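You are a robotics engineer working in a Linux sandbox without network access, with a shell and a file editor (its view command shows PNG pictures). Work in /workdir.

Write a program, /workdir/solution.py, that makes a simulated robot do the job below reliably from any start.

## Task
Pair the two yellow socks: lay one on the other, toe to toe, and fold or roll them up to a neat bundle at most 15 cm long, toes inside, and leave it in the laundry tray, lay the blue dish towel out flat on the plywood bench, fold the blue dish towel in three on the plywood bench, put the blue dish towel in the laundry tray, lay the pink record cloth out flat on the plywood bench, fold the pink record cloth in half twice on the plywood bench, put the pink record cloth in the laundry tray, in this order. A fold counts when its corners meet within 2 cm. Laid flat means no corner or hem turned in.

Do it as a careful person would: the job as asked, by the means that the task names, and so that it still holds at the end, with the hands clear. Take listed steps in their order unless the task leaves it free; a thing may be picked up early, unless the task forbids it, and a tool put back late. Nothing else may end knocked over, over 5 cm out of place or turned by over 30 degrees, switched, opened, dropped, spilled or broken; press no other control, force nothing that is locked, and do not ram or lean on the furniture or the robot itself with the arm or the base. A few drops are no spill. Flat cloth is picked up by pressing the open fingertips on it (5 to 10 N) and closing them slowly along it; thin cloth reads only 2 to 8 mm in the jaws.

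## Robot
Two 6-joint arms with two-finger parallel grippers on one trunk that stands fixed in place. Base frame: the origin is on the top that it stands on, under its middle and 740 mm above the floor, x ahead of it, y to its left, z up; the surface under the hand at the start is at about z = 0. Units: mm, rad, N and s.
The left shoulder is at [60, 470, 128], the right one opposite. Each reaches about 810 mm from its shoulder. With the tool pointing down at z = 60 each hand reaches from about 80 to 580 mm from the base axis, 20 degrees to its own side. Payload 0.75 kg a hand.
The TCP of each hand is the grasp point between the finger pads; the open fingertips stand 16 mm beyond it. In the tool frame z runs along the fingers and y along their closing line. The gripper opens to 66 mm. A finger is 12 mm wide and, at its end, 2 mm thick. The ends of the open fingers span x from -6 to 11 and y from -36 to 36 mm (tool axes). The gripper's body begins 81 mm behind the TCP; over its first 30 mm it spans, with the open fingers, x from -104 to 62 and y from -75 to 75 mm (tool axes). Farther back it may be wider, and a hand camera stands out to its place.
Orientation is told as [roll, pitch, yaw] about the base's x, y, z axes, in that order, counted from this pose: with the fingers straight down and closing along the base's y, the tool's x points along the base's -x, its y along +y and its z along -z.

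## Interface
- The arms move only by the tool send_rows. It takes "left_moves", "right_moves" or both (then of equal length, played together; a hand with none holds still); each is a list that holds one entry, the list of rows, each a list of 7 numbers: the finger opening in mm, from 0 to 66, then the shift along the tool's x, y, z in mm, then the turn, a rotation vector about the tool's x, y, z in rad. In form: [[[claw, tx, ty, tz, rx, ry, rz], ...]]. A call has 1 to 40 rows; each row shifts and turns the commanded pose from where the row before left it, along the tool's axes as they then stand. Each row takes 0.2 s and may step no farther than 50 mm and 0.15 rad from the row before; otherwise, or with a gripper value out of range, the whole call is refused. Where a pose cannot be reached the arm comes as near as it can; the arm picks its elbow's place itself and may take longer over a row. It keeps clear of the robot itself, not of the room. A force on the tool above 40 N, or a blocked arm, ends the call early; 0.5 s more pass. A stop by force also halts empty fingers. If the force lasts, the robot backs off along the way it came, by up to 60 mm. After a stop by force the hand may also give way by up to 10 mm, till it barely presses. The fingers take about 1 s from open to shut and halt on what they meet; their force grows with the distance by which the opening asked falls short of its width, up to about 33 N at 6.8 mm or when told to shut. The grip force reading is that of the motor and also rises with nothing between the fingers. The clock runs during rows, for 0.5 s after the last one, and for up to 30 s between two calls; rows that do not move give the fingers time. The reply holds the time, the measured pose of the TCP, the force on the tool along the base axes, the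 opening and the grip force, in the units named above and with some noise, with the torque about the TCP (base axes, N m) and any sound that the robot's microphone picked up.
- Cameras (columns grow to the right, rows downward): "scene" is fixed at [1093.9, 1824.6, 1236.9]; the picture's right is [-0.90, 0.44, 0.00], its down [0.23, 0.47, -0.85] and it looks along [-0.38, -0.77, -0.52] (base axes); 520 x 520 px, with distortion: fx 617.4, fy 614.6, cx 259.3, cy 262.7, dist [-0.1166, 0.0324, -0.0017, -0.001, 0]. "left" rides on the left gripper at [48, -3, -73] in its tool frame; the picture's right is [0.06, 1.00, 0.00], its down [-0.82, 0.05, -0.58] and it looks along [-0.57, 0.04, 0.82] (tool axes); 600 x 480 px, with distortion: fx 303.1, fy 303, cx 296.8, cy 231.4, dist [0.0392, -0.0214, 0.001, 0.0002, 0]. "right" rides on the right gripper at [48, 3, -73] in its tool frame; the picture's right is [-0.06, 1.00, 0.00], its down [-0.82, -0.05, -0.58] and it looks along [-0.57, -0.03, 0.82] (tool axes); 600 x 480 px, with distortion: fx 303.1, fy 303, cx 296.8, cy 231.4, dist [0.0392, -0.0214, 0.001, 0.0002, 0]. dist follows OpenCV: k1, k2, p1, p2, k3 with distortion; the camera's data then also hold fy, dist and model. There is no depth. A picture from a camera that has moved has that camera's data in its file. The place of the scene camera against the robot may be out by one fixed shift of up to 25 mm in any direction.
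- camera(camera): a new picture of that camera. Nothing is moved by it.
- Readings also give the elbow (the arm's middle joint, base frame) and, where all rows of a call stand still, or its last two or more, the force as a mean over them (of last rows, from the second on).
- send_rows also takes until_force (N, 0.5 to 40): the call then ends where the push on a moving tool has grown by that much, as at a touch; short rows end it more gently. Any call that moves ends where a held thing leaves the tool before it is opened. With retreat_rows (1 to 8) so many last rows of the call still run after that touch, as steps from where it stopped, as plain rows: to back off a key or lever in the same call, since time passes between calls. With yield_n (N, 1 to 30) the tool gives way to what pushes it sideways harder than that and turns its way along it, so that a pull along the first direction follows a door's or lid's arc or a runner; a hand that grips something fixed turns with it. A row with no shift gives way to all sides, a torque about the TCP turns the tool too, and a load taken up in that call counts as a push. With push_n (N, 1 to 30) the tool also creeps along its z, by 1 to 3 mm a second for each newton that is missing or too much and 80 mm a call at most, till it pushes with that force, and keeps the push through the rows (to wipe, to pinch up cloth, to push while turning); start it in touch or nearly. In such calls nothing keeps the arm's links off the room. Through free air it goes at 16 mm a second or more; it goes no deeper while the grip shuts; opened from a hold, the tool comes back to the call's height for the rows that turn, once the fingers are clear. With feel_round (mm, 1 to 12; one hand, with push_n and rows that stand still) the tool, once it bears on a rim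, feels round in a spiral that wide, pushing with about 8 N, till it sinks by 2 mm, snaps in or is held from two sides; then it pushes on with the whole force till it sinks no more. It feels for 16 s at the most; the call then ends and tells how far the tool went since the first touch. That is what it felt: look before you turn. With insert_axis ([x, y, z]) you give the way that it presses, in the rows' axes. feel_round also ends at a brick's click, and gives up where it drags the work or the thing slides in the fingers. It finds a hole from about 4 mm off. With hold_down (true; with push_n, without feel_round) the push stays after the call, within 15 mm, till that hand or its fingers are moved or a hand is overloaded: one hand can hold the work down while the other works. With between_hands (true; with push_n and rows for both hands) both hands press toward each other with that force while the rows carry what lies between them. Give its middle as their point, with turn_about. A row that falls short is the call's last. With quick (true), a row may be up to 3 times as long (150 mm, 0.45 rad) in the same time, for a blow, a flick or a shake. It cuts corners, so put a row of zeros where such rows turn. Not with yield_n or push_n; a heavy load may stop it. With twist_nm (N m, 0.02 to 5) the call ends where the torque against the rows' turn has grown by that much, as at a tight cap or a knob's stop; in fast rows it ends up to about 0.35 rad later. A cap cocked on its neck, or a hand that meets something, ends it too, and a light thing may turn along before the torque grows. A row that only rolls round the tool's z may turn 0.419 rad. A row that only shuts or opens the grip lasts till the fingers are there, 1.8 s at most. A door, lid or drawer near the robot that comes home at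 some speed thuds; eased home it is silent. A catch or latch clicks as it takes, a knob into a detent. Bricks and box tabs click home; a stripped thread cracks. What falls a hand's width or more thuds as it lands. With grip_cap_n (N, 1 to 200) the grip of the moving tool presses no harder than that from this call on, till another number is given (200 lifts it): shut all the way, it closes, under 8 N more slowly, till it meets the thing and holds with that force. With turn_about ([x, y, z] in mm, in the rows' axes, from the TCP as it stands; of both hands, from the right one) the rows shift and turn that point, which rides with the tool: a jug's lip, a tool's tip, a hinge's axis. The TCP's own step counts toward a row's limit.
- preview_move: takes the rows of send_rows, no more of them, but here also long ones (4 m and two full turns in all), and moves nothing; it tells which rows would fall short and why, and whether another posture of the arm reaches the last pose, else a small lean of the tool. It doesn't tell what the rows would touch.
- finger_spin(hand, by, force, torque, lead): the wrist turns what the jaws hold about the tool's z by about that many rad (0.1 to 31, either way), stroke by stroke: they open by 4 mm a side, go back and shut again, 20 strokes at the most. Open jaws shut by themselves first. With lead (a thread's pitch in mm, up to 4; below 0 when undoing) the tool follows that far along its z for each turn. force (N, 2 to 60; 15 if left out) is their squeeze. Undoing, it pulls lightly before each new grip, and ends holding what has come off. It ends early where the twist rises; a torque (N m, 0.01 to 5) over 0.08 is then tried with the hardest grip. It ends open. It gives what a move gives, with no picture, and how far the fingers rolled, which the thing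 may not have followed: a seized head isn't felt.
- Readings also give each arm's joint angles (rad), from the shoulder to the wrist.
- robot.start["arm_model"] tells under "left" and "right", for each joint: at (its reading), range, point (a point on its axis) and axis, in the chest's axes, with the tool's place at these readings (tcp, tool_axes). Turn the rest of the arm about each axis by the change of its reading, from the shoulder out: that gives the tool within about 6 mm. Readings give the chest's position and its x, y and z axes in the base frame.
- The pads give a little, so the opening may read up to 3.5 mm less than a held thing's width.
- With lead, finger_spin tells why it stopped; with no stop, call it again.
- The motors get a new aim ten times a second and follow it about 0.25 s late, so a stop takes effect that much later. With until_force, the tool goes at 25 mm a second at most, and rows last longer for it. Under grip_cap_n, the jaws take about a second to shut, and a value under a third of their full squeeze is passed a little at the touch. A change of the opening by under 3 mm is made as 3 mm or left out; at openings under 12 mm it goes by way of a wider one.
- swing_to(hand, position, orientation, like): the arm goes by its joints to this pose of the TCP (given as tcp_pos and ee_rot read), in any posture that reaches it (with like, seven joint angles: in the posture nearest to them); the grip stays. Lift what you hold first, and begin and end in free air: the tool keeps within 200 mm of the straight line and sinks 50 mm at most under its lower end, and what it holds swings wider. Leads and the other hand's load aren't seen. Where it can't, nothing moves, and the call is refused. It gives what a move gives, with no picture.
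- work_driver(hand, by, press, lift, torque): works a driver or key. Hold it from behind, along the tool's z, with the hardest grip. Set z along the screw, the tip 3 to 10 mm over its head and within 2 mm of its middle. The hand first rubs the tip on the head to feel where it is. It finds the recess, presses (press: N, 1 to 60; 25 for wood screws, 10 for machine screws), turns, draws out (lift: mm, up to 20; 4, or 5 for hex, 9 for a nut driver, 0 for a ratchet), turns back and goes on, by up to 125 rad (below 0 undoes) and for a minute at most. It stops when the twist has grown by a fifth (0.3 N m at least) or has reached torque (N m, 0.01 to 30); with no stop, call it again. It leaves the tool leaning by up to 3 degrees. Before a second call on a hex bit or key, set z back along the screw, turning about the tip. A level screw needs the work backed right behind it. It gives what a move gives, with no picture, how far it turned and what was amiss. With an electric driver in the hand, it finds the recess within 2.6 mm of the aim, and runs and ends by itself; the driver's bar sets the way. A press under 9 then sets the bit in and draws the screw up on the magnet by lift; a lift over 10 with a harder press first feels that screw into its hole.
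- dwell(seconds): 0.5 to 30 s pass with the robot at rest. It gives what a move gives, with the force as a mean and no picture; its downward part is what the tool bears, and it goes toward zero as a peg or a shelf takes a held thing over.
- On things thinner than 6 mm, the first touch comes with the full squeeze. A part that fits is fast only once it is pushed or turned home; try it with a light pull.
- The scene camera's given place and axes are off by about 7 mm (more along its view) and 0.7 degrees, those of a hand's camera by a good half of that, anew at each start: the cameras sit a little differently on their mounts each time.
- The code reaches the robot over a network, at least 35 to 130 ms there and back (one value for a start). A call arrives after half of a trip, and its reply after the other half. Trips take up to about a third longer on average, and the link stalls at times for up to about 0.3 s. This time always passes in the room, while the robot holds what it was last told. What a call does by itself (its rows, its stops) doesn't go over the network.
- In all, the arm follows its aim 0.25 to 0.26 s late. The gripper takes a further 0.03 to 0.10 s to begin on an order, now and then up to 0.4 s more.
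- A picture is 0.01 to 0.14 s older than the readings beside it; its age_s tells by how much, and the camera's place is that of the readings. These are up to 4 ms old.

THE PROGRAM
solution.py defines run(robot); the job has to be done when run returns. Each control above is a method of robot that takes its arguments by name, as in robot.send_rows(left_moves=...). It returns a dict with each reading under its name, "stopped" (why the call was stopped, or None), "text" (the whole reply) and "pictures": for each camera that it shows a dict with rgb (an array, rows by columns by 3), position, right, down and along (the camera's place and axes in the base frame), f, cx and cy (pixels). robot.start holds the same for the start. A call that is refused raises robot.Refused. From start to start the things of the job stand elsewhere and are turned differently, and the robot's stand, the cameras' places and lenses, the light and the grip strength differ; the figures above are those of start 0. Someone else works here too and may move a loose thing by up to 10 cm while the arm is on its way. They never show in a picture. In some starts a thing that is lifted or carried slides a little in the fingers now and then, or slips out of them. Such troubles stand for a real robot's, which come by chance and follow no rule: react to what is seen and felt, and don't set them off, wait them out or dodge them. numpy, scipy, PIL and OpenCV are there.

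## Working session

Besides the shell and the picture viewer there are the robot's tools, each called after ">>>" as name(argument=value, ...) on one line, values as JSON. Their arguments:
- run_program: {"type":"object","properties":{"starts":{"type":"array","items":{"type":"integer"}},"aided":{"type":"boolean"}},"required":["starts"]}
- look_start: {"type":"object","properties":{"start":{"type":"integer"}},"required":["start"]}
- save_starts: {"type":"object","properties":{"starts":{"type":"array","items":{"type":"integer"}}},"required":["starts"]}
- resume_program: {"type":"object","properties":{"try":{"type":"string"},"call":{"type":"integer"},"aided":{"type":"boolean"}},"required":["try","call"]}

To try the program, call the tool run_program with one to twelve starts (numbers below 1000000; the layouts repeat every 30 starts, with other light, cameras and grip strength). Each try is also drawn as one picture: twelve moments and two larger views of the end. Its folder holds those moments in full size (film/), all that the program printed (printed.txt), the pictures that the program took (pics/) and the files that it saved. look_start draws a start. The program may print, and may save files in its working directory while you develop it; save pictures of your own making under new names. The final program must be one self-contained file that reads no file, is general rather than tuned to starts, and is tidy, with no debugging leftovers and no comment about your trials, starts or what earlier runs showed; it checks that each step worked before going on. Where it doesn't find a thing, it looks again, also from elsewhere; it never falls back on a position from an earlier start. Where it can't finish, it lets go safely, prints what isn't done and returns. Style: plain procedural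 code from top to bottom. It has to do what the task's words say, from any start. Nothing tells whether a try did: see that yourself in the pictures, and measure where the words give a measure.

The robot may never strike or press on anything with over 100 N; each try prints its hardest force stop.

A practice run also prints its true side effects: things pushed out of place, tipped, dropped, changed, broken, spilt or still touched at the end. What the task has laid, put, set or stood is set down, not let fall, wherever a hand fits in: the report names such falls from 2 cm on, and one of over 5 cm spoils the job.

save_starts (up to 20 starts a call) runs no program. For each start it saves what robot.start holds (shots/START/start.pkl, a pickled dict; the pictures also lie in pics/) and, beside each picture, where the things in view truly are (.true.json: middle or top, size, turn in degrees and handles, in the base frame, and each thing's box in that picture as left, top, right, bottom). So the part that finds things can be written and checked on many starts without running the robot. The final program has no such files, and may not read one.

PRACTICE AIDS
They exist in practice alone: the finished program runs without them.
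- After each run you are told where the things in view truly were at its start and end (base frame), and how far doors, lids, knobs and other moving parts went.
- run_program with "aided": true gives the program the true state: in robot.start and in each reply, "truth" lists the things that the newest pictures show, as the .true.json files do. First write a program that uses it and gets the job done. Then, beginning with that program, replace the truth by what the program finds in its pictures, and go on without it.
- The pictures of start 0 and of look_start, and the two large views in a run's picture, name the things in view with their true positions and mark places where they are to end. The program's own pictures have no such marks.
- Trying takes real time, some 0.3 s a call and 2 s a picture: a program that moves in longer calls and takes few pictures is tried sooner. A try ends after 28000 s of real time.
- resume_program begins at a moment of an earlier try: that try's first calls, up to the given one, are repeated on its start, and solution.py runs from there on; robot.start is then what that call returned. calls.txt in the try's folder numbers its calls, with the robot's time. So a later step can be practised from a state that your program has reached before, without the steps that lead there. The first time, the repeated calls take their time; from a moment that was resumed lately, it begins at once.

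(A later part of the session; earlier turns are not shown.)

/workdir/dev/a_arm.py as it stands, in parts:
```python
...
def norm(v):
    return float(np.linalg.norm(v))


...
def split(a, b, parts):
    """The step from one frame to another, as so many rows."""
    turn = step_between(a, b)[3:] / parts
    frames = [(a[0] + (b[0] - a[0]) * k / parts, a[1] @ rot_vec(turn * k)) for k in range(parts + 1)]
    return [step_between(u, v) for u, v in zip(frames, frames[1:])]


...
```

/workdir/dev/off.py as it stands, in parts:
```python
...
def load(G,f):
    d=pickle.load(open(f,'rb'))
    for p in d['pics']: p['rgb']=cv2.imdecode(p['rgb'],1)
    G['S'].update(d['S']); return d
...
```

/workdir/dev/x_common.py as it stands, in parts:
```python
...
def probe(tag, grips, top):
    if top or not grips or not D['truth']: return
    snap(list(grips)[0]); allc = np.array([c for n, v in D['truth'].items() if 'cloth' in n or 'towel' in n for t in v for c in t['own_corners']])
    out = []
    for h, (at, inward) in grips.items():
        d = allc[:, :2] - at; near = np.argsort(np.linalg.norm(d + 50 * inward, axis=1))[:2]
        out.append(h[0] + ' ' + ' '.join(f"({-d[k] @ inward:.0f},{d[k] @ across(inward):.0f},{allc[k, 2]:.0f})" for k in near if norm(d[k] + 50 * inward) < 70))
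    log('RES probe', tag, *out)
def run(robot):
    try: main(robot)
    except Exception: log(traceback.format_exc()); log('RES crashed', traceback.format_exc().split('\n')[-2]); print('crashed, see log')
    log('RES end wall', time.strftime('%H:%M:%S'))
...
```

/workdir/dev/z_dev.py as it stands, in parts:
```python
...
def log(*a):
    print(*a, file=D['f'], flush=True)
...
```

```bash
cd /workdir/dev; cat rv.py fv.py | head -70; python3 tl.py 042 242 244 249 | cut -c1-220
```

```text
"""rv.py colour half RUN_startS:view,... : raw first picture crop + mosaic round the thing"""
import sys,glob,pickle; sys.path.insert(0,'/workdir/dev')
import mos; from off import *
name=sys.argv[1]; h=float(sys.argv[2]); ims=[]
for a in sys.argv[4:]:
    run,sel=a.split(':')
    for v in sel.split(','):
        f=glob.glob(f'/workdir/runs/{run}/v{int(v):03d}*.pkl')[0]
        c=[t for n,v in pickle.load(open(f,"rb"))["truth"].items() if name in n for t in v][0]["centre"]
        ims.append(mos.one(f,name,int(sys.argv[3]),[max(c[0]-h,-38),max(c[1]-h,-598),c[0]+h,c[1]+h]))
tile(ims,min(len(ims),max(1,1900//ims[0].shape[1])))
"""fv.py RUN start colour t0 t1 ...: flatten steps with the grips chosen"""
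import sys,glob,re,pickle; sys.path.insert(0,'/workdir/dev')
import mos; from off import *
G=mos.G; ims=[]; R=sys.argv[1]
for a in sys.argv[2:]:
    s,name,t0,t1=a.split(':'); L=[l for l in open(f'/workdir/runs/{R}_start{s}/log.txt') if l.startswith('RES')]
    idx=[i for i,l in enumerate(L) if l.split()[1]=='flatten' and float(t0)<=float(re.search(r' t (\S+)',l).group(1))<=float(t1)]
    for i in idx:
        v=int(re.search(r'view (\d+)',L[i]).group(1)); f=glob.glob(f'/workdir/runs/{R}_start{s}/v{v:03d}*.pkl')[0]
        c=[t for n,w in pickle.load(open(f,"rb"))["truth"].items() if name in n for t in w][0]["centre"]; h=230 if name=='pink' else 290
        box=[max(c[0]-h,-38),max(c[1]-h,-598),c[0]+h,c[1]+h]; m=mos.one(f,name,1,box); o=px(G,box[:2]); txt=L[i].split()[4]; pin=0
        for l in L[i+1:]:
            w=l.split()
            if w[1] in('flatten','skew','fold'): break
            nums=[np.array([float(x) for x in q.split(',')]) for q in re.findall(r'array\(\[([^\]]*)\]\)',l)]
            if w[1]=='hold' and nums:
                txt+=' h'+w[2]
                for k in (0,2): cv2.line(m,tuple((px(G,nums[k])-o).tolist()),tuple((px(G,nums[k]-52*nums[k+1])-o).tolist()),(0,0,255),2)
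            if w[1]=='trail': txt+=' tr'+w[2][0]; cv2.line(m,tuple((px(G,nums[0])-o).tolist()),tuple((px(G,nums[0]-58*nums[1])-o).tolist()),(0,0,0),2)
            if w[1]=='lay': txt+=' %s%s'%(w[2][0],w[3])
            if w[1]=='lost': txt+=' lost'
            if w[1]=='pinch': pin+=1
        cv2.putText(m,txt+' p%d'%pin,(3,m.shape[0]-6),0,0.5,(0,0,0),1); ims.append(m)
tile(ims,1900//max(i.shape[1] for i in ims))

== start242
  flat t=79.9..190.1 .26 .50 .88 .90 1.01
    skew -13 | v19 t190 diag 16 sides [258, 261, 263, 266] z [1, 5, 1, 1] top 6
    pulled 9 -3
    skew -7 | v22 t202 diag 8 sides [261, 264, 265, 268] z [1, 4, 1, 1] top 6
    fold | v23 t210 diag 18 sides [202, 216, 263, 268] z [1, 2, 1, 1] top 40
    size [145.5 267.5] fill 0.97 | v25 t224 pairs [34,-10] [-36,12] z [1, 6, 1, 6] top 7
  flat t=224.3..489.4 .57 .50 .56 .50 .49 .51 .57 .64 .74 .97 .99
    skew -13 | v59 t489 diag 11 sides [256, 257, 259, 261] z [8, 5, 1, 14] top 15
    pulled 9 -2
    skew -8 | v61 t499 diag 4 sides [257, 259, 262, 262] z [8, 6, 1, 14] top 14
    fold | v62 t521 [[210,-64,7],[406,-120,5],[485,126,1],[313,163,12]] top 41
    size [163.29 256.74] fill 0.85 | v64 t536 [[319,-136,21],[323,-164,5],[272,64,10],[377,82,3]] top 21
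  flat t=536.2..536.2 .53
    crashed SystemError: time cap
```

```bash
cd /workdir/dev; python3 tl.py 042 244,249,245 | cut -c1-200; python3 fv.py 042 242:pink:220:490; ls /workdir/runs | grep ^042
```

```text
== start244
  flat t=86.3..144.1 .30 .44 .99
    skew -15 | v11 t144 diag 29 sides [242, 244, 253, 264] z [1, 1, 14, 14] top 14
    pulled 10 -2
    skew -11 | v14 t158 diag 22 sides [248, 248, 258, 266] z [1, 1, 12, 14] top 14
    pulled 8 -1
    skew end | v17 t170 diag 18 sides [248, 249, 260, 266] z [1, 1, 11, 14] top 14
    fold | v18 t178 [[455,164,1],[450,-98,1],[254,-97,12],[258,146,14]] top 45
    size [150.87 264.44] fill 0.92 | v20 t192 [[319,110,1],[318,-151,1],[319,-130,10],[406,68,5]] top 37
  flat t=192.8..453.6 .55 .30 .46 .49 .53 .49 .45 .95 .97 .98 1.00
    skew -2 | v54 t453 diag 20 sides [240, 241, 259, 264] z [1, 13, 2, 20] top 20
    fold | v55 t469 [[390,169,1],[367,-95,8],[188,-87,7],[195,156,16]] top 37
    size [142.64 271.8 ] fill 0.93 | v57 t485 pairs [20,-9] [21,-27] z [7, 11, 7, 1] top 18
    gap 72 [1. 1.] | v58 t487 pairs [20,-9] [21,-27] z [7, 11, 7, 1] top 18
  flat t=487.8..540.0 .54 .53 .60
    crashed SystemError: time cap

== start245
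  flat t=73.5..189.6 .21 .50 .81 1.01 1.02
    skew -3 | v31 t189 diag 6 sides [266, 271, 405, 405] z [1, 7, 4, 15] top 15
    fold | v33 t201 diag 20 sides [270, 271, 344, 356] z [1, 7, 3, 15] top 35
    size [167.44 278.22] fill 0.89 | v35 t215 [[139,127,6],[158,-141,3],[300,-148,1],[303,119,17]] top 17
  flat t=215.1..412.8 .38 .50 .89 .99 .99 1.00 1.01 .99
    skew 2 | v65 t412 diag 1 sides [265, 270, 365, 398] z [1, 1, 8, 20] top 20
    fold | v67 t431 diag 8 sides [264, 271, 280, 334] z [1, 2, 9, 20] top 39
    size [139.55 284.97] fill 0.95 | v69 t444 [[179,140,1],[180,-132,1],[318,-122,11],[264,136,24]] top 28
    gap 21 [-1. 1.] | v70 t446 [[179,140,1],[180,-132,1],[318,-122,11],[264,136,24]] top 28
    gap 5 [-1. -1.] | v71 t448 [[179,140,1],[180,-132,1],[318,-122,11],[264,136,24]] top 28
    gap 29 [1. 1.] | v72 t450 [[179,140,1],[180,-132,1],[318,-122,11],[264,136,24]] top 28
  flat t=450.8..509.5 .34 .60 .95
    crashed SystemError: time cap

== start249
  flat t=83.6..144.8 .25 .40 .98
    skew -21 | v11 t144 diag 29 sides [242, 255, 255, 261] z [1, 1, 1, 14] top 14
    pulled 13 -1
    skew -10 | v13 t156 diag 19 sides [250, 257, 262, 263] z [2, 1, 1, 14] top 14
    pulled 8 -1
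    skew end | v16 t168 diag 11 sides [254, 257, 262, 263] z [2, 1, 1, 14] top 14
    fold | v17 t183 [[475,162,2],[257,148,1],[283,-112,1],[465,-91,14]] top 39
    size [135.23 265. ] fill 0.97 | v19 t198 pairs [0,3] [-25,10] z [5, 4, 9, 16] top 16
    gap 11 [1. 1.] | v20 t200 pairs [0,3] [-25,10] z [5, 4, 9, 16] top 16
    gap 23 [ 1. -1.] | v21 t203 pairs [0,3] [-25,10] z [5, 4, 9, 16] top 16
  flat t=203.3..253.1 .52 .97 .99
    skew 10 | v26 t253 diag 9 sides [253, 253, 256, 261] z [2, 6, 8, 1] top 12
    pulled 8 -3
    skew 6 | v28 t263 diag 6 sides [258, 261, 262, 263] z [1, 6, 8, 1] top 9
    fold | v29 t271 [[227,146,2],[436,138,6],[433,-123,8],[226,-115,1]] top 41
    size [130. 264.] fill 10 | v31 t286 pairs [0,-8] [-3,10] z [3, 1, 1, 2] top 11
    gap 3 [-1. 1.] | v32 t288 pairs [0,-8] [-3,10] z [3, 1, 1, 2] top 11
    gap 1 [-1. -1.] | v33 t290 pairs [0,-8] [-3,10] z [3, 1, 1, 2] top 11
    overhang -391 [-01 1. ] | v34 t292 pairs [0,-8] [-3,10] z [3, 1, 1, 2] top 11
    overhang 19 [04 1. ] | v37 t306 pairs [-2,5] [-2,-8] z [3, 1, -14, -3] top 9
    overhang 21 [02 1. ] | v40 t317 pairs [-3,3] [-1,-9] z [3, 1, -19, -8] top 9
    fold | v40 t317 pairs [-3,3] [-1,-9] z [3, 1, -19, -8] top 9
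    gripped [-1.64  2.49 -0.67 -0.02 -0.01  0.02] 2.2/20.7
    over [-2. -2.] depth 21 | v40 t328 pairs [-1,-8] [-6,15] z [3, 1, 106, 89] top 106
    size [132.36 134.85] fill 0.99 | v43 t336 SPREAD 9 [[0,3,2],[-1,-6,1],[1,3,18],[0,-1,13]] top 18
    gap 5 [-1. 1.] | v44 t338 SPREAD 9 [[0,3,2],[-1,-6,1],[1,3,18],[0,-1,13]] top 18
    overhang -244 [ 0.68 -0.73] | v50 t363 SPREAD 9 [[0,3,2],[-1,-6,1],[1,3,18],[0,-1,13]] top 18
    overhang -106 [0.66 0.75] | v53 t374 SPREAD 9 [[0,3,2],[-1,-6,1],[1,3,18],[0,0,12]] top 18
    overhang 31 [02 1. ] | v56 t385 SPREAD 9 [[-2,3,2],[3,-4,1],[-1,2,18],[0,1,13]] top 18
    gripped [-1.08  2.65 -0.31 -0.02 -0.01  0.02] 3.6/20.6
    scooped | v56 t392 SPREAD 9 [[-2,4,2],[3,-3,1],[-1,0,17],[1,1,13]] top 17
    landed | v56 t399 SPREAD 88 [[-16,10,5],[41,-49,5],[-11,22,21],[-13,18,12]] top 21
    size [132.84 133.17] fill 0.98 | v61 t422 SPREAD 88 [[-18,8,5],[45,-45,5],[-13,21,20],[-15,16,12]] top 21
    gap 25 [-1. -1.] | v62 t425 SPREAD 88 [[-18,8,5],[45,-45,5],[-13,21,20],[-15,16,12]] top 21
  flat t=425.3..533.1 .26 .42 .43 .70 1.00
    crashed SystemError: time cap
042_start241
042_start242
042_start243
042_start244
042_start245
042_start247
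042_start249
042_start252
042_start253
042_start257
042_start261
042_start265
```

View /workdir/pics/v.png

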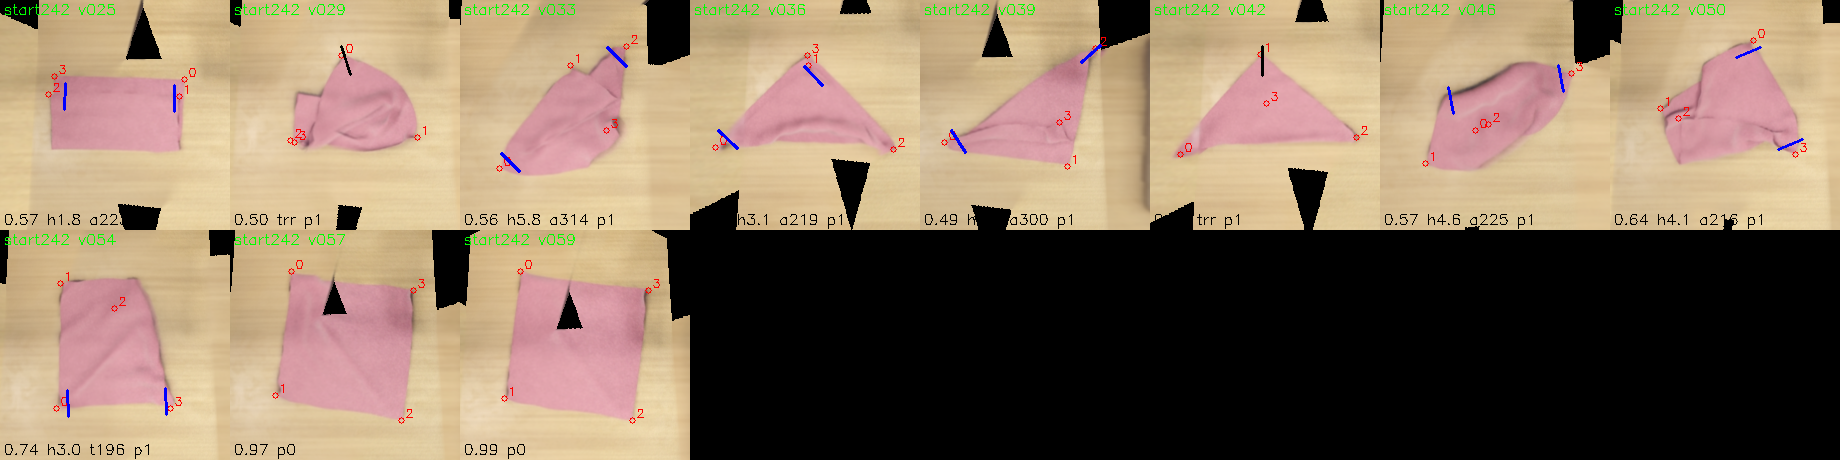

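```bash
cd /workdir/dev; cat > op.py <<'E'
"""op.py RUN...: for two-handed lays: share before, doubled, openings, share after"""
import sys,glob,re
for R in sys.argv[1:]:
  for f in sorted(glob.glob(f'/workdir/runs/{R}_start*/log.txt')):
    cur=None
    for l in open(f):
        if not l.startswith('RES'): continue
        w=l.split()
        if w[1]=='flatten':
            if cur and cur.get('lay') and cur['dbl']=='True': print(f.split('/')[-2],cur['v'],'n',cur['n'],cur['share'],'hold',cur['hold'],cur['open'],cur['lay'],'->',w[4])
            cur=dict(share=w[4],n=w[2],open=[],dbl='?',hold='',v=re.search(r'view (\d+)',l).group(1))
        elif cur is None: continue
        elif w[1]=='doubled': cur['dbl']=w[2]
        elif w[1]=='hold': cur['hold']=w[2]
        elif w[1]=='pinch' and 'lay' not in cur: cur['open']+=[re.findall(r'-> (\S+?)/',l)]
        elif w[1]=='lay': cur['lay']=w[2]+w[3]
        elif w[1]=='skew': cur=None
E
python3 op.py 041 042 | cut -c1-150; python3 rv.py pink 175 2 042_start244:11,54 042_start249:11 042_start242:59
```

```text
041_start211 47 n 3 0.56 hold 2.7 [['2.3', '2.5']] away314 -> 0.80
041_start213 11 n 2 0.48 hold 0.5 [['1.6', '0.0'], ['1.8']] toward219 -> 0.63
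041_start213 24 n 0 0.52 hold 3.9 [['3.5', '2.1']] toward226 -> 0.49
041_start213 28 n 1 0.49 hold 5.6 [['1.4', '1.8']] away223 -> 0.55
041_start213 31 n 2 0.55 hold 7.0 [['2.3', '2.5']] away183 -> 0.37
041_start216 29 n 0 0.51 hold 2.8 [['2.3', '1.6']] away226 -> 0.54
041_start216 33 n 1 0.54 hold 1.0 [['3.0', '1.6']] away208 -> 0.38
041_start216 36 n 2 0.38 hold 5.9 [['2.1', '1.6']] away227 -> 0.48
041_start218 22 n 0 0.53 hold 3.9 [['3.3', '1.9']] toward222 -> 0.36
041_start218 35 n 4 0.50 hold 2.0 [['1.9', '1.9']] away197 -> 0.81
041_start218 55 n 0 0.51 hold 2.6 [['3.0', '1.9']] toward227 -> 0.42
041_start220 10 n 2 0.57 hold 2.9 [['2.1', '0.0'], ['1.6']] toward221 -> 0.80
041_start221 19 n 3 0.54 hold 3.4 [['3.9', '3.1']] away218 -> 0.55
041_start221 23 n 4 0.55 hold 1.1 [['2.0', '1.9']] away215 -> 0.89
041_start221 38 n 0 0.56 hold 2.7 [['2.0', '1.7']] away226 -> 0.66
041_start221 76 n 0 0.53 hold 2.7 [['1.9', '2.0']] away229 -> 0.66
041_start224 48 n 0 0.54 hold 2.7 [['2.3', '2.1']] away234 -> 0.62
041_start224 70 n 0 0.55 hold 1.6 [['2.1', '0.0'], ['1.8']] toward185 -> 0.75
041_start229 10 n 2 0.58 hold 1.0 [['2.0', '2.0']] away226 -> 0.53
041_start229 13 n 3 0.53 hold 3.2 [['1.7', '2.4']] away227 -> 0.57
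041_start229 17 n 4 0.57 hold 1.7 [['1.4', '1.7']] away214 -> 0.78
041_start229 33 n 0 0.52 hold 2.6 [['3.1', '2.0']] away224 -> 0.44
041_start229 36 n 1 0.44 hold 3.3 [['2.0', '2.0']] away223 -> 0.53
042_start241 23 n 3 0.48 hold 6.2 [['2.9', '2.5']] away453 -> 0.59
042_start241 26 n 4 0.59 hold 1.0 [['2.9', '1.8']] away209 -> 0.61
042_start241 47 n 10 0.54 hold 4.2 [['2.2', '2.2']] away331 -> 0.87
042_start242 25 n 0 0.57 hold 1.8 [['2.0', '2.2']] away223 -> 0.50
042_start242 36 n 3 0.50 hold 3.1 [['2.7', '1.7']] away219 -> 0.49
042_start242 39 n 4 0.49 hold 5.1 [['2.0', '11.3']] away300 -> 0.51
042_start243 20 n 2 0.58 hold 3.0 [['2.4', '2.4']] away241 -> 0.51
042_start243 24 n 3 0.51 hold 5.3 [['3.0', '2.4']] away365 -> 0.45
042_start244 20 n 0 0.55 hold 1.6 [['1.5', '2.6']] away226 -> 0.30
042_start244 30 n 3 0.49 hold 2.7 [['2.6', '2.2']] away192 -> 0.53
042_start244 34 n 4 0.53 hold 4.5 [['2.2', '11.1']] away220 -> 0.49
042_start244 58 n 0 0.54 hold 4.1 [['6.7', '1.9']] away224 -> 0.53
042_start244 61 n 1 0.53 hold 5.9 [['2.2', '3.7']] toward221 -> 0.60
042_start247 10 n 2 0.52 hold 6.3 [['2.0', '2.0']] away218 -> 0.86
042_start249 21 n 0 0.52 hold 0.2 [['1.4', '1.8']] toward226 -> 0.97
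042_start249 69 n 2 0.43 hold 1.2 [['2.2', '2.2']] toward217 -> 0.70
042_start252 11 n 2 0.55 hold 2.2 [['1.8', '0.0'], ['2.0']] away219 -> 0.84
042_start252 56 n 7 0.49 hold 5.5 [['2.9', '2.3']] away224 -> 0.51
042_start252 59 n 8 0.51 hold 4.6 [['2.0', '1.9']] away334 -> 0.49
042_start253 30 n 6 0.50 hold 2.6 [['2.9', '2.3']] away361 -> 0.58
042_start253 33 n 7 0.58 hold 1.5 [['2.3', '2.2']] away366 -> 0.81
042_start253 57 n 0 0.41 hold 0.5 [['2.7', '2.6']] toward239 -> 0.72
042_start257 53 n 0 0.40 hold 2.6 [['2.1', '2.9']] away241 -> 0.59
042_start257 57 n 1 0.59 hold 0.2 [['2.3', '2.3']] away238 -> 0.82
042_start261 14 n 3 0.54 hold 2.5 [['1.9', '1.7']] away229 -> 0.81
042_start261 47 n 3 0.44 hold 1.5 [['2.8', '2.5']] toward191 -> 0.30
042_start265 37 n 0 0.41 hold 1.3 [['2.4', '2.4']] toward235 -> 0.86
```

View /workdir/pics/v.png

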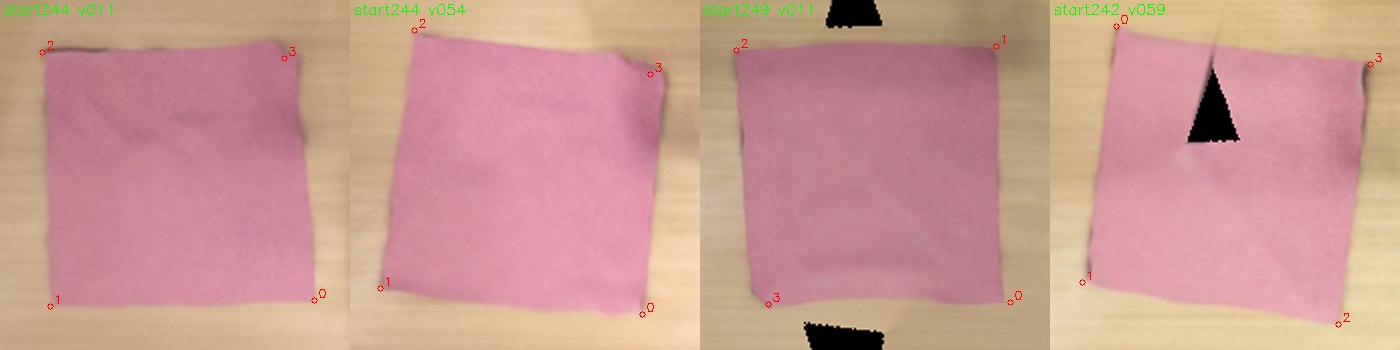

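```bash
cd /workdir/dev; cat > st.py <<'E'
"""st.py RUN...: effect of corrective strokes on corner heights and deficits"""
import sys,glob,re,pickle,numpy as np,ast
def cs(run,v,name):
    f=glob.glob(f'{run}/v{v:03d}*.pkl')[0]
    t=[t for n,w in pickle.load(open(f,"rb"))["truth"].items() if name in n for t in w][0]
    return np.array([[float(x) for x in c] for c in t['own_corners']])
for R in sys.argv[1:]:
  for f in sorted(glob.glob(f'/workdir/runs/{R}_start*/log.txt')):
    L=[l for l in open(f) if l.startswith('RES')]; run=f[:-8]
    for i,l in enumerate(L[:-2]):
        if l.split()[1]=='flat?' and L[i-1].split()[1]=='flatten':
            j=i+1
            while j<len(L) and L[j].split()[1] in('high',): j+=1
            if L[j].split()[1]!='flatten': continue
            v0,v1=(int(re.search(r'view (\d+)',x).group(1)) for x in (L[i-1],L[j]))
            name='blue' if max(ast.literal_eval(l[10:l.index(']]')+2])[0]+ast.literal_eval(l[10:l.index(']]')+2])[1])>330 else 'pink'
            a,b=cs(run,v0,name),cs(run,v1,name)
            pts=np.array(ast.literal_eval(l[l.rindex(' [[')+1:]))
            out=[]
            for p in pts:
                k=np.linalg.norm(a[:,:2]-p,axis=1).argmin(); d=np.linalg.norm(a[k,:2]-p)
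                if d<70: out.append(f"z{a[k,2]:.0f}->{b[k,2]:.0f} r{np.linalg.norm(b[k,:2]-b[:,:2].mean(0))-np.linalg.norm(a[k,:2]-a[:,:2].mean(0)):+.0f}")
            print(run.split('/')[-1],name,v0,out)
E
python3 st.py 040 041 042 2>&1 | tail -60
```

```text
041_start211 blue 59 ['z1->1 r+7']
041_start213 pink 57 ['z6->6 r+7', 'z3->4 r+8', 'z20->21 r+9', 'z17->17 r-1']
041_start215 blue 78 ['z17->16 r+4']
041_start216 pink 48 ['z1->1 r+4', 'z1->1 r+4', 'z1->1 r+1']
041_start218 pink 14 ['z7->6 r+4']
041_start218 pink 41 ['z2->5 r+2', 'z11->6 r+2', 'z24->19 r+18']
041_start218 pink 69 ['z1->1 r-1', 'z1->1 r+1']
041_start221 pink 27 ['z3->4 r+6', 'z13->11 r+3', 'z2->2 r+2', 'z11->7 r+3']
041_start221 pink 49 ['z1->1 r+12', 'z6->5 r-8', 'z13->12 r+1']
041_start221 pink 58 ['z1->1 r-2', 'z14->14 r+0']
041_start221 pink 65 ['z16->15 r+3']
041_start224 pink 16 ['z2->2 r+5', 'z11->10 r+0']
041_start224 pink 22 ['z1->1 r+0']
041_start224 pink 29 ['z14->15 r-3', 'z1->1 r-1']
041_start224 pink 36 ['z5->4 r-2', 'z14->15 r+0', 'z1->1 r-2']
041_start224 pink 56 ['z1->1 r+2']
041_start224 pink 77 ['z10->14 r+4', 'z1->1 r+1']
041_start229 pink 47 ['z1->1 r+7', 'z8->8 r+10', 'z17->16 r+0']
042_start241 blue 60 ['z1->1 r+5']
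042_start242 pink 12 ['z6->7 r+2', 'z12->4 r+3', 'z1->1 r+3']
042_start242 pink 57 ['z8->5 r+6', 'z10->14 r+6', 'z3->8 r+3']
042_start243 blue 56 ['z1->9 r+9', 'z17->16 r+6']
042_start244 pink 44 ['z7->8 r+2', 'z1->1 r+7']
042_start244 pink 51 ['z12->20 r+7']
042_start245 blue 49 ['z21->21 r+0']
042_start245 blue 57 ['z1->1 r+2', 'z1->1 r+10', 'z6->5 r+10']
042_start247 pink 18 ['z1->1 r+5', 'z3->4 r-1', 'z1->1 r+2', 'z1->1 r-2']
042_start249 pink 24 ['z1->1 r+3', 'z1->2 r+6', 'z7->8 r+1']
042_start253 blue 45 ['z15->13 r+3']
042_start253 blue 73 ['z25->19 r+3', 'z1->1 r-1', 'z14->13 r+2']
042_start257 blue 46 ['z2->1 r+6']
042_start257 blue 72 ['z3->5 r+8', 'z12->13 r+8', 'z4->1 r+5', 'z6->6 r+5']
042_start265 blue 29 ['z6->8 r-1']
042_start265 blue 44 ['z18->18 r+0']
```

```bash
cd /workdir/dev; ls ../runs/042_start249/p*.png ../runs/042_start247/p*.png; grep -n "def peek" -A14 x_common.py z_dev.py; grep -h "gripped" ../runs/04[012]_start*/log.txt | cut -c1-100
```

```text
../runs/042_start247/p001.png
../runs/042_start247/p002.png
../runs/042_start247/p003.png
../runs/042_start249/p001.png
../runs/042_start249/p002.png
../runs/042_start249/p003.png
x_common.py:45:def peek(tag, hands=HANDS):
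x_common.py-46-    for h in hands:
x_common.py-47-        D['k'] = D.get('k', 0) + 1
x_common.py-48-        im = np.ascontiguousarray(snap(h)['rgb'][60:330, 130:460, ::-1])
x_common.py-49-        cv2.putText(im, f"{tag} {h[0]} {state(h)} z{where(h)[2]:.0f}", (3, 14), 0, 0.5, (0, 0, 255), 1); cv2.imwrite(f"p{D['k']:03d}.png", im)
RES gripped [-1.1   2.43  0.35 -0.02 -0.02  0.02] 10.0/21.4
RES gripped [-1.26  1.   -0.76 -0.02 -0.    0.01] 6.6/7.4
RES gripped [-1.14  2.62  0.3  -0.02 -0.    0.02] 1.8/33.0
RES gripped [ 0.1   3.96  2.32 -0.01 -0.01  0.02] 3.0/33.1
RES gripped [-1.43  1.83  1.   -0.02 -0.01  0.02] 2.3/4.3
RES gripped [ 0.28  2.31  2.53 -0.02 -0.    0.02] 3.0/33.1
RES gripped [-0.19  2.65 -1.22 -0.02 -0.01  0.02] 11.3/20.9
RES gripped [-0.35  3.46  0.09 -0.02 -0.    0.02] 3.2/20.9
RES gripped [ -2.12   6.77 -16.19   0.03  -0.05  -0.02] 33.0/33.0
RES gripped [-1.32  4.29 -0.27 -0.02 -0.01  0.02] 2.0/6.8
RES gripped [ -1.58   4.63 -15.75   0.01  -0.02  -0.03] 33.3/32.9
RES gripped [ 1.27  2.74  1.05 -0.01 -0.01  0.02] 2.0/32.9
RES gripped [ 0.05  4.59  1.45 -0.01 -0.01  0.02] 2.9/32.7
RES gripped [-1.64  2.49 -0.67 -0.02 -0.01  0.02] 2.2/20.7
RES gripped [-1.08  2.65 -0.31 -0.02 -0.01  0.02] 3.6/20.6
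RES gripped [ -2.1    6.48 -17.62   0.02  -0.04  -0.03] 33.2/26.1
RES gripped [ 1.11  4.22  0.6  -0.01 -0.01  0.02] 2.0/26.1
RES gripped [ -2.46   7.24 -17.78   0.01  -0.04  -0.02] 32.2/32.6
RES gripped [-0.26  3.4  -0.8  -0.02 -0.02  0.02] 2.2/32.6
```

```bash
cd /workdir/dev; python3 - <<'E'
import cv2,numpy as np
rows=[np.hstack([cv2.resize(cv2.imread(f'/workdir/runs/042_start{s}/p00{k}.png'),None,fx=1.6,fy=1.6) for k in (1,2,3)]) for s in (247,249)]
cv2.imwrite('/workdir/pics/v.png',np.vstack(rows))
E
```

```text
(no output)
```

View /workdir/pics/v.png

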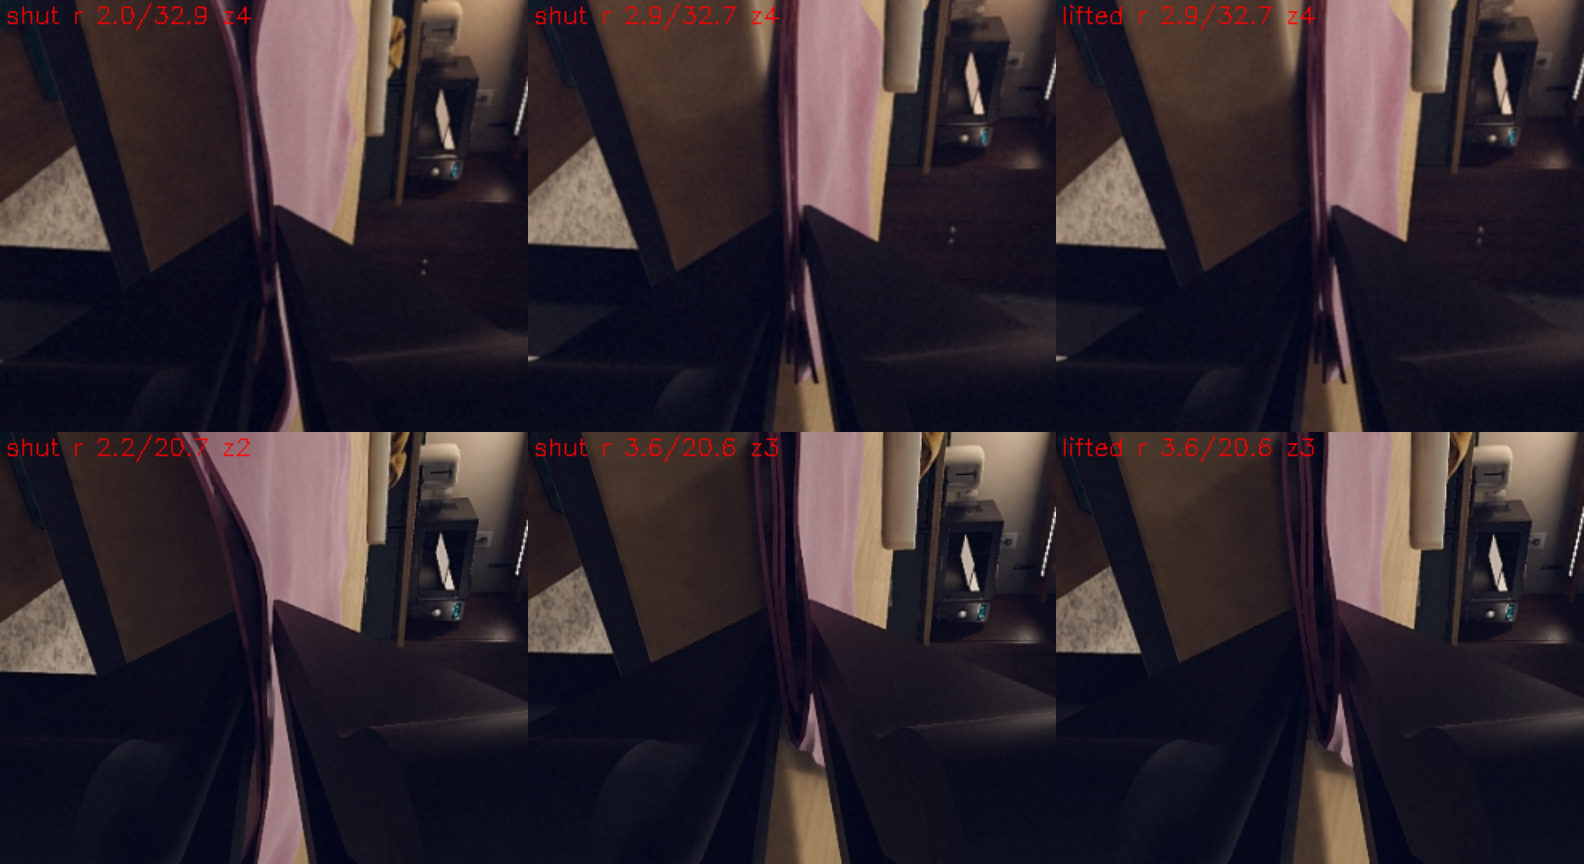

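```bash
cd /workdir/dev; grep -n -A12 "overhang -244" ../runs/042_start249/log.txt | cut -c1-230; awk '$2>362 && $2<375' ../runs/042_start249/calls.txt | cut -c1-200; grep -c "RES high" ../runs/042_start*/log.txt | tr '\n' ' '; grep -h "RES unreachable\|travel failed" ../runs/042_start*/log.txt | cut -c1-250 | head
```

```text
349:RES overhang -244 [ 0.68 -0.73] view 50 t 363.3 [[321, -309, 2], [320, -318, 1], [322, -309, 18], [321, -313, 13]] open 0.26 top 18.0 size None
350-[269] rows=6 t=365.9 real=1636  | r [ 379. -377.   74.] [-1.19 -0.    0.  ] lag[-2. -0. -7.] Fz=0.5 op=56.9/0.1
351-[270] rows=1 t=366.7 real=1637  | r [ 379. -376.   29.] [-1.2   0.01  0.01] lag[-1. -0. -1.] Fz=1.4 op=56.9/0.2
352-[271] rows=3 t=367.9 real=1642  | r [ 380. -377.    2.] [-1.19  0.02  0.01] lag[1. 1. 5.] Fz=25.4 op=58.3/2.7
353-[272] rows=24 t=369.0 real=1648 stopped in row 3 (right hand): the held thing left the tool; the commanded pose is now the measured one stopped in row 3 (right hand): the held thing left the tool; the commanded pose is now the
354-[273] rows=3 t=370.2 real=1653  | r [ 376. -376.   73.] [-1.12 -0.    0.01] lag[-2.  1. -7.] Fz=-2.9 op=56.9/0.0
355-[274] rows=0 t=371.0 real=1654  | r [ 375. -377.   74.] [-1.12 -0.01  0.  ] lag[-3. -0. -7.] Fz=-1.6 op=56.9/0.0
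356-[275] rows=6 t=372.8 real=1657  | r [ 345. -434.  315.] [ 0.12 -0.02 -0.  ] lag[-0.  0. -6.] Fz=-3.2 op=64.1/0.1
357-[276] cam right
358-[277] rows=3 t=374.3 real=1660  | r [ 431. -299.  314.] [ 0.43 -0.02 -0.01] lag[ 0.  1. -7.] Fz=-6.1 op=64.1/0.0
359-[278] cam right
360-RES overhang -106 [0.66 0.75] view 53 t 374.3 [[314, -315, 2], [313, -324, 1], [315, -315, 18], [314, -318, 12]] open 0.27 top 18.0 size None
361-[279] rows=4 t=376.1 real=1664  | r [ 377. -380.   71.] [-0.35 -0.02  0.01] lag[-1. -1. -9.] Fz=-1.0 op=58.0/0.0
267 363.3 s send_rows
268 363.5 s camera
269 365.9 s send_rows
270 366.7 s send_rows
271 367.9 s send_rows
272 369.0 s send_rows
273 370.2 s send_rows
274 371.0 s swing_to
275 372.8 s send_rows
276 372.9 s camera
277 374.3 s send_rows
278 374.4 s camera
../runs/042_start241/log.txt:0 ../runs/042_start242/log.txt:0 ../runs/042_start243/log.txt:0 ../runs/042_start244/log.txt:0 ../runs/042_start245/log.txt:0 ../runs/042_start247/log.txt:0 ../runs/042_start249/log.txt:0 ../runs/042_start252/log.txt:0 ../runs/042_start253/log.txt:0 ../runs/042_start257/log.txt:0 ../runs/042_start261/log.txt:0 ../runs/042_start265/log.txt:0 
```

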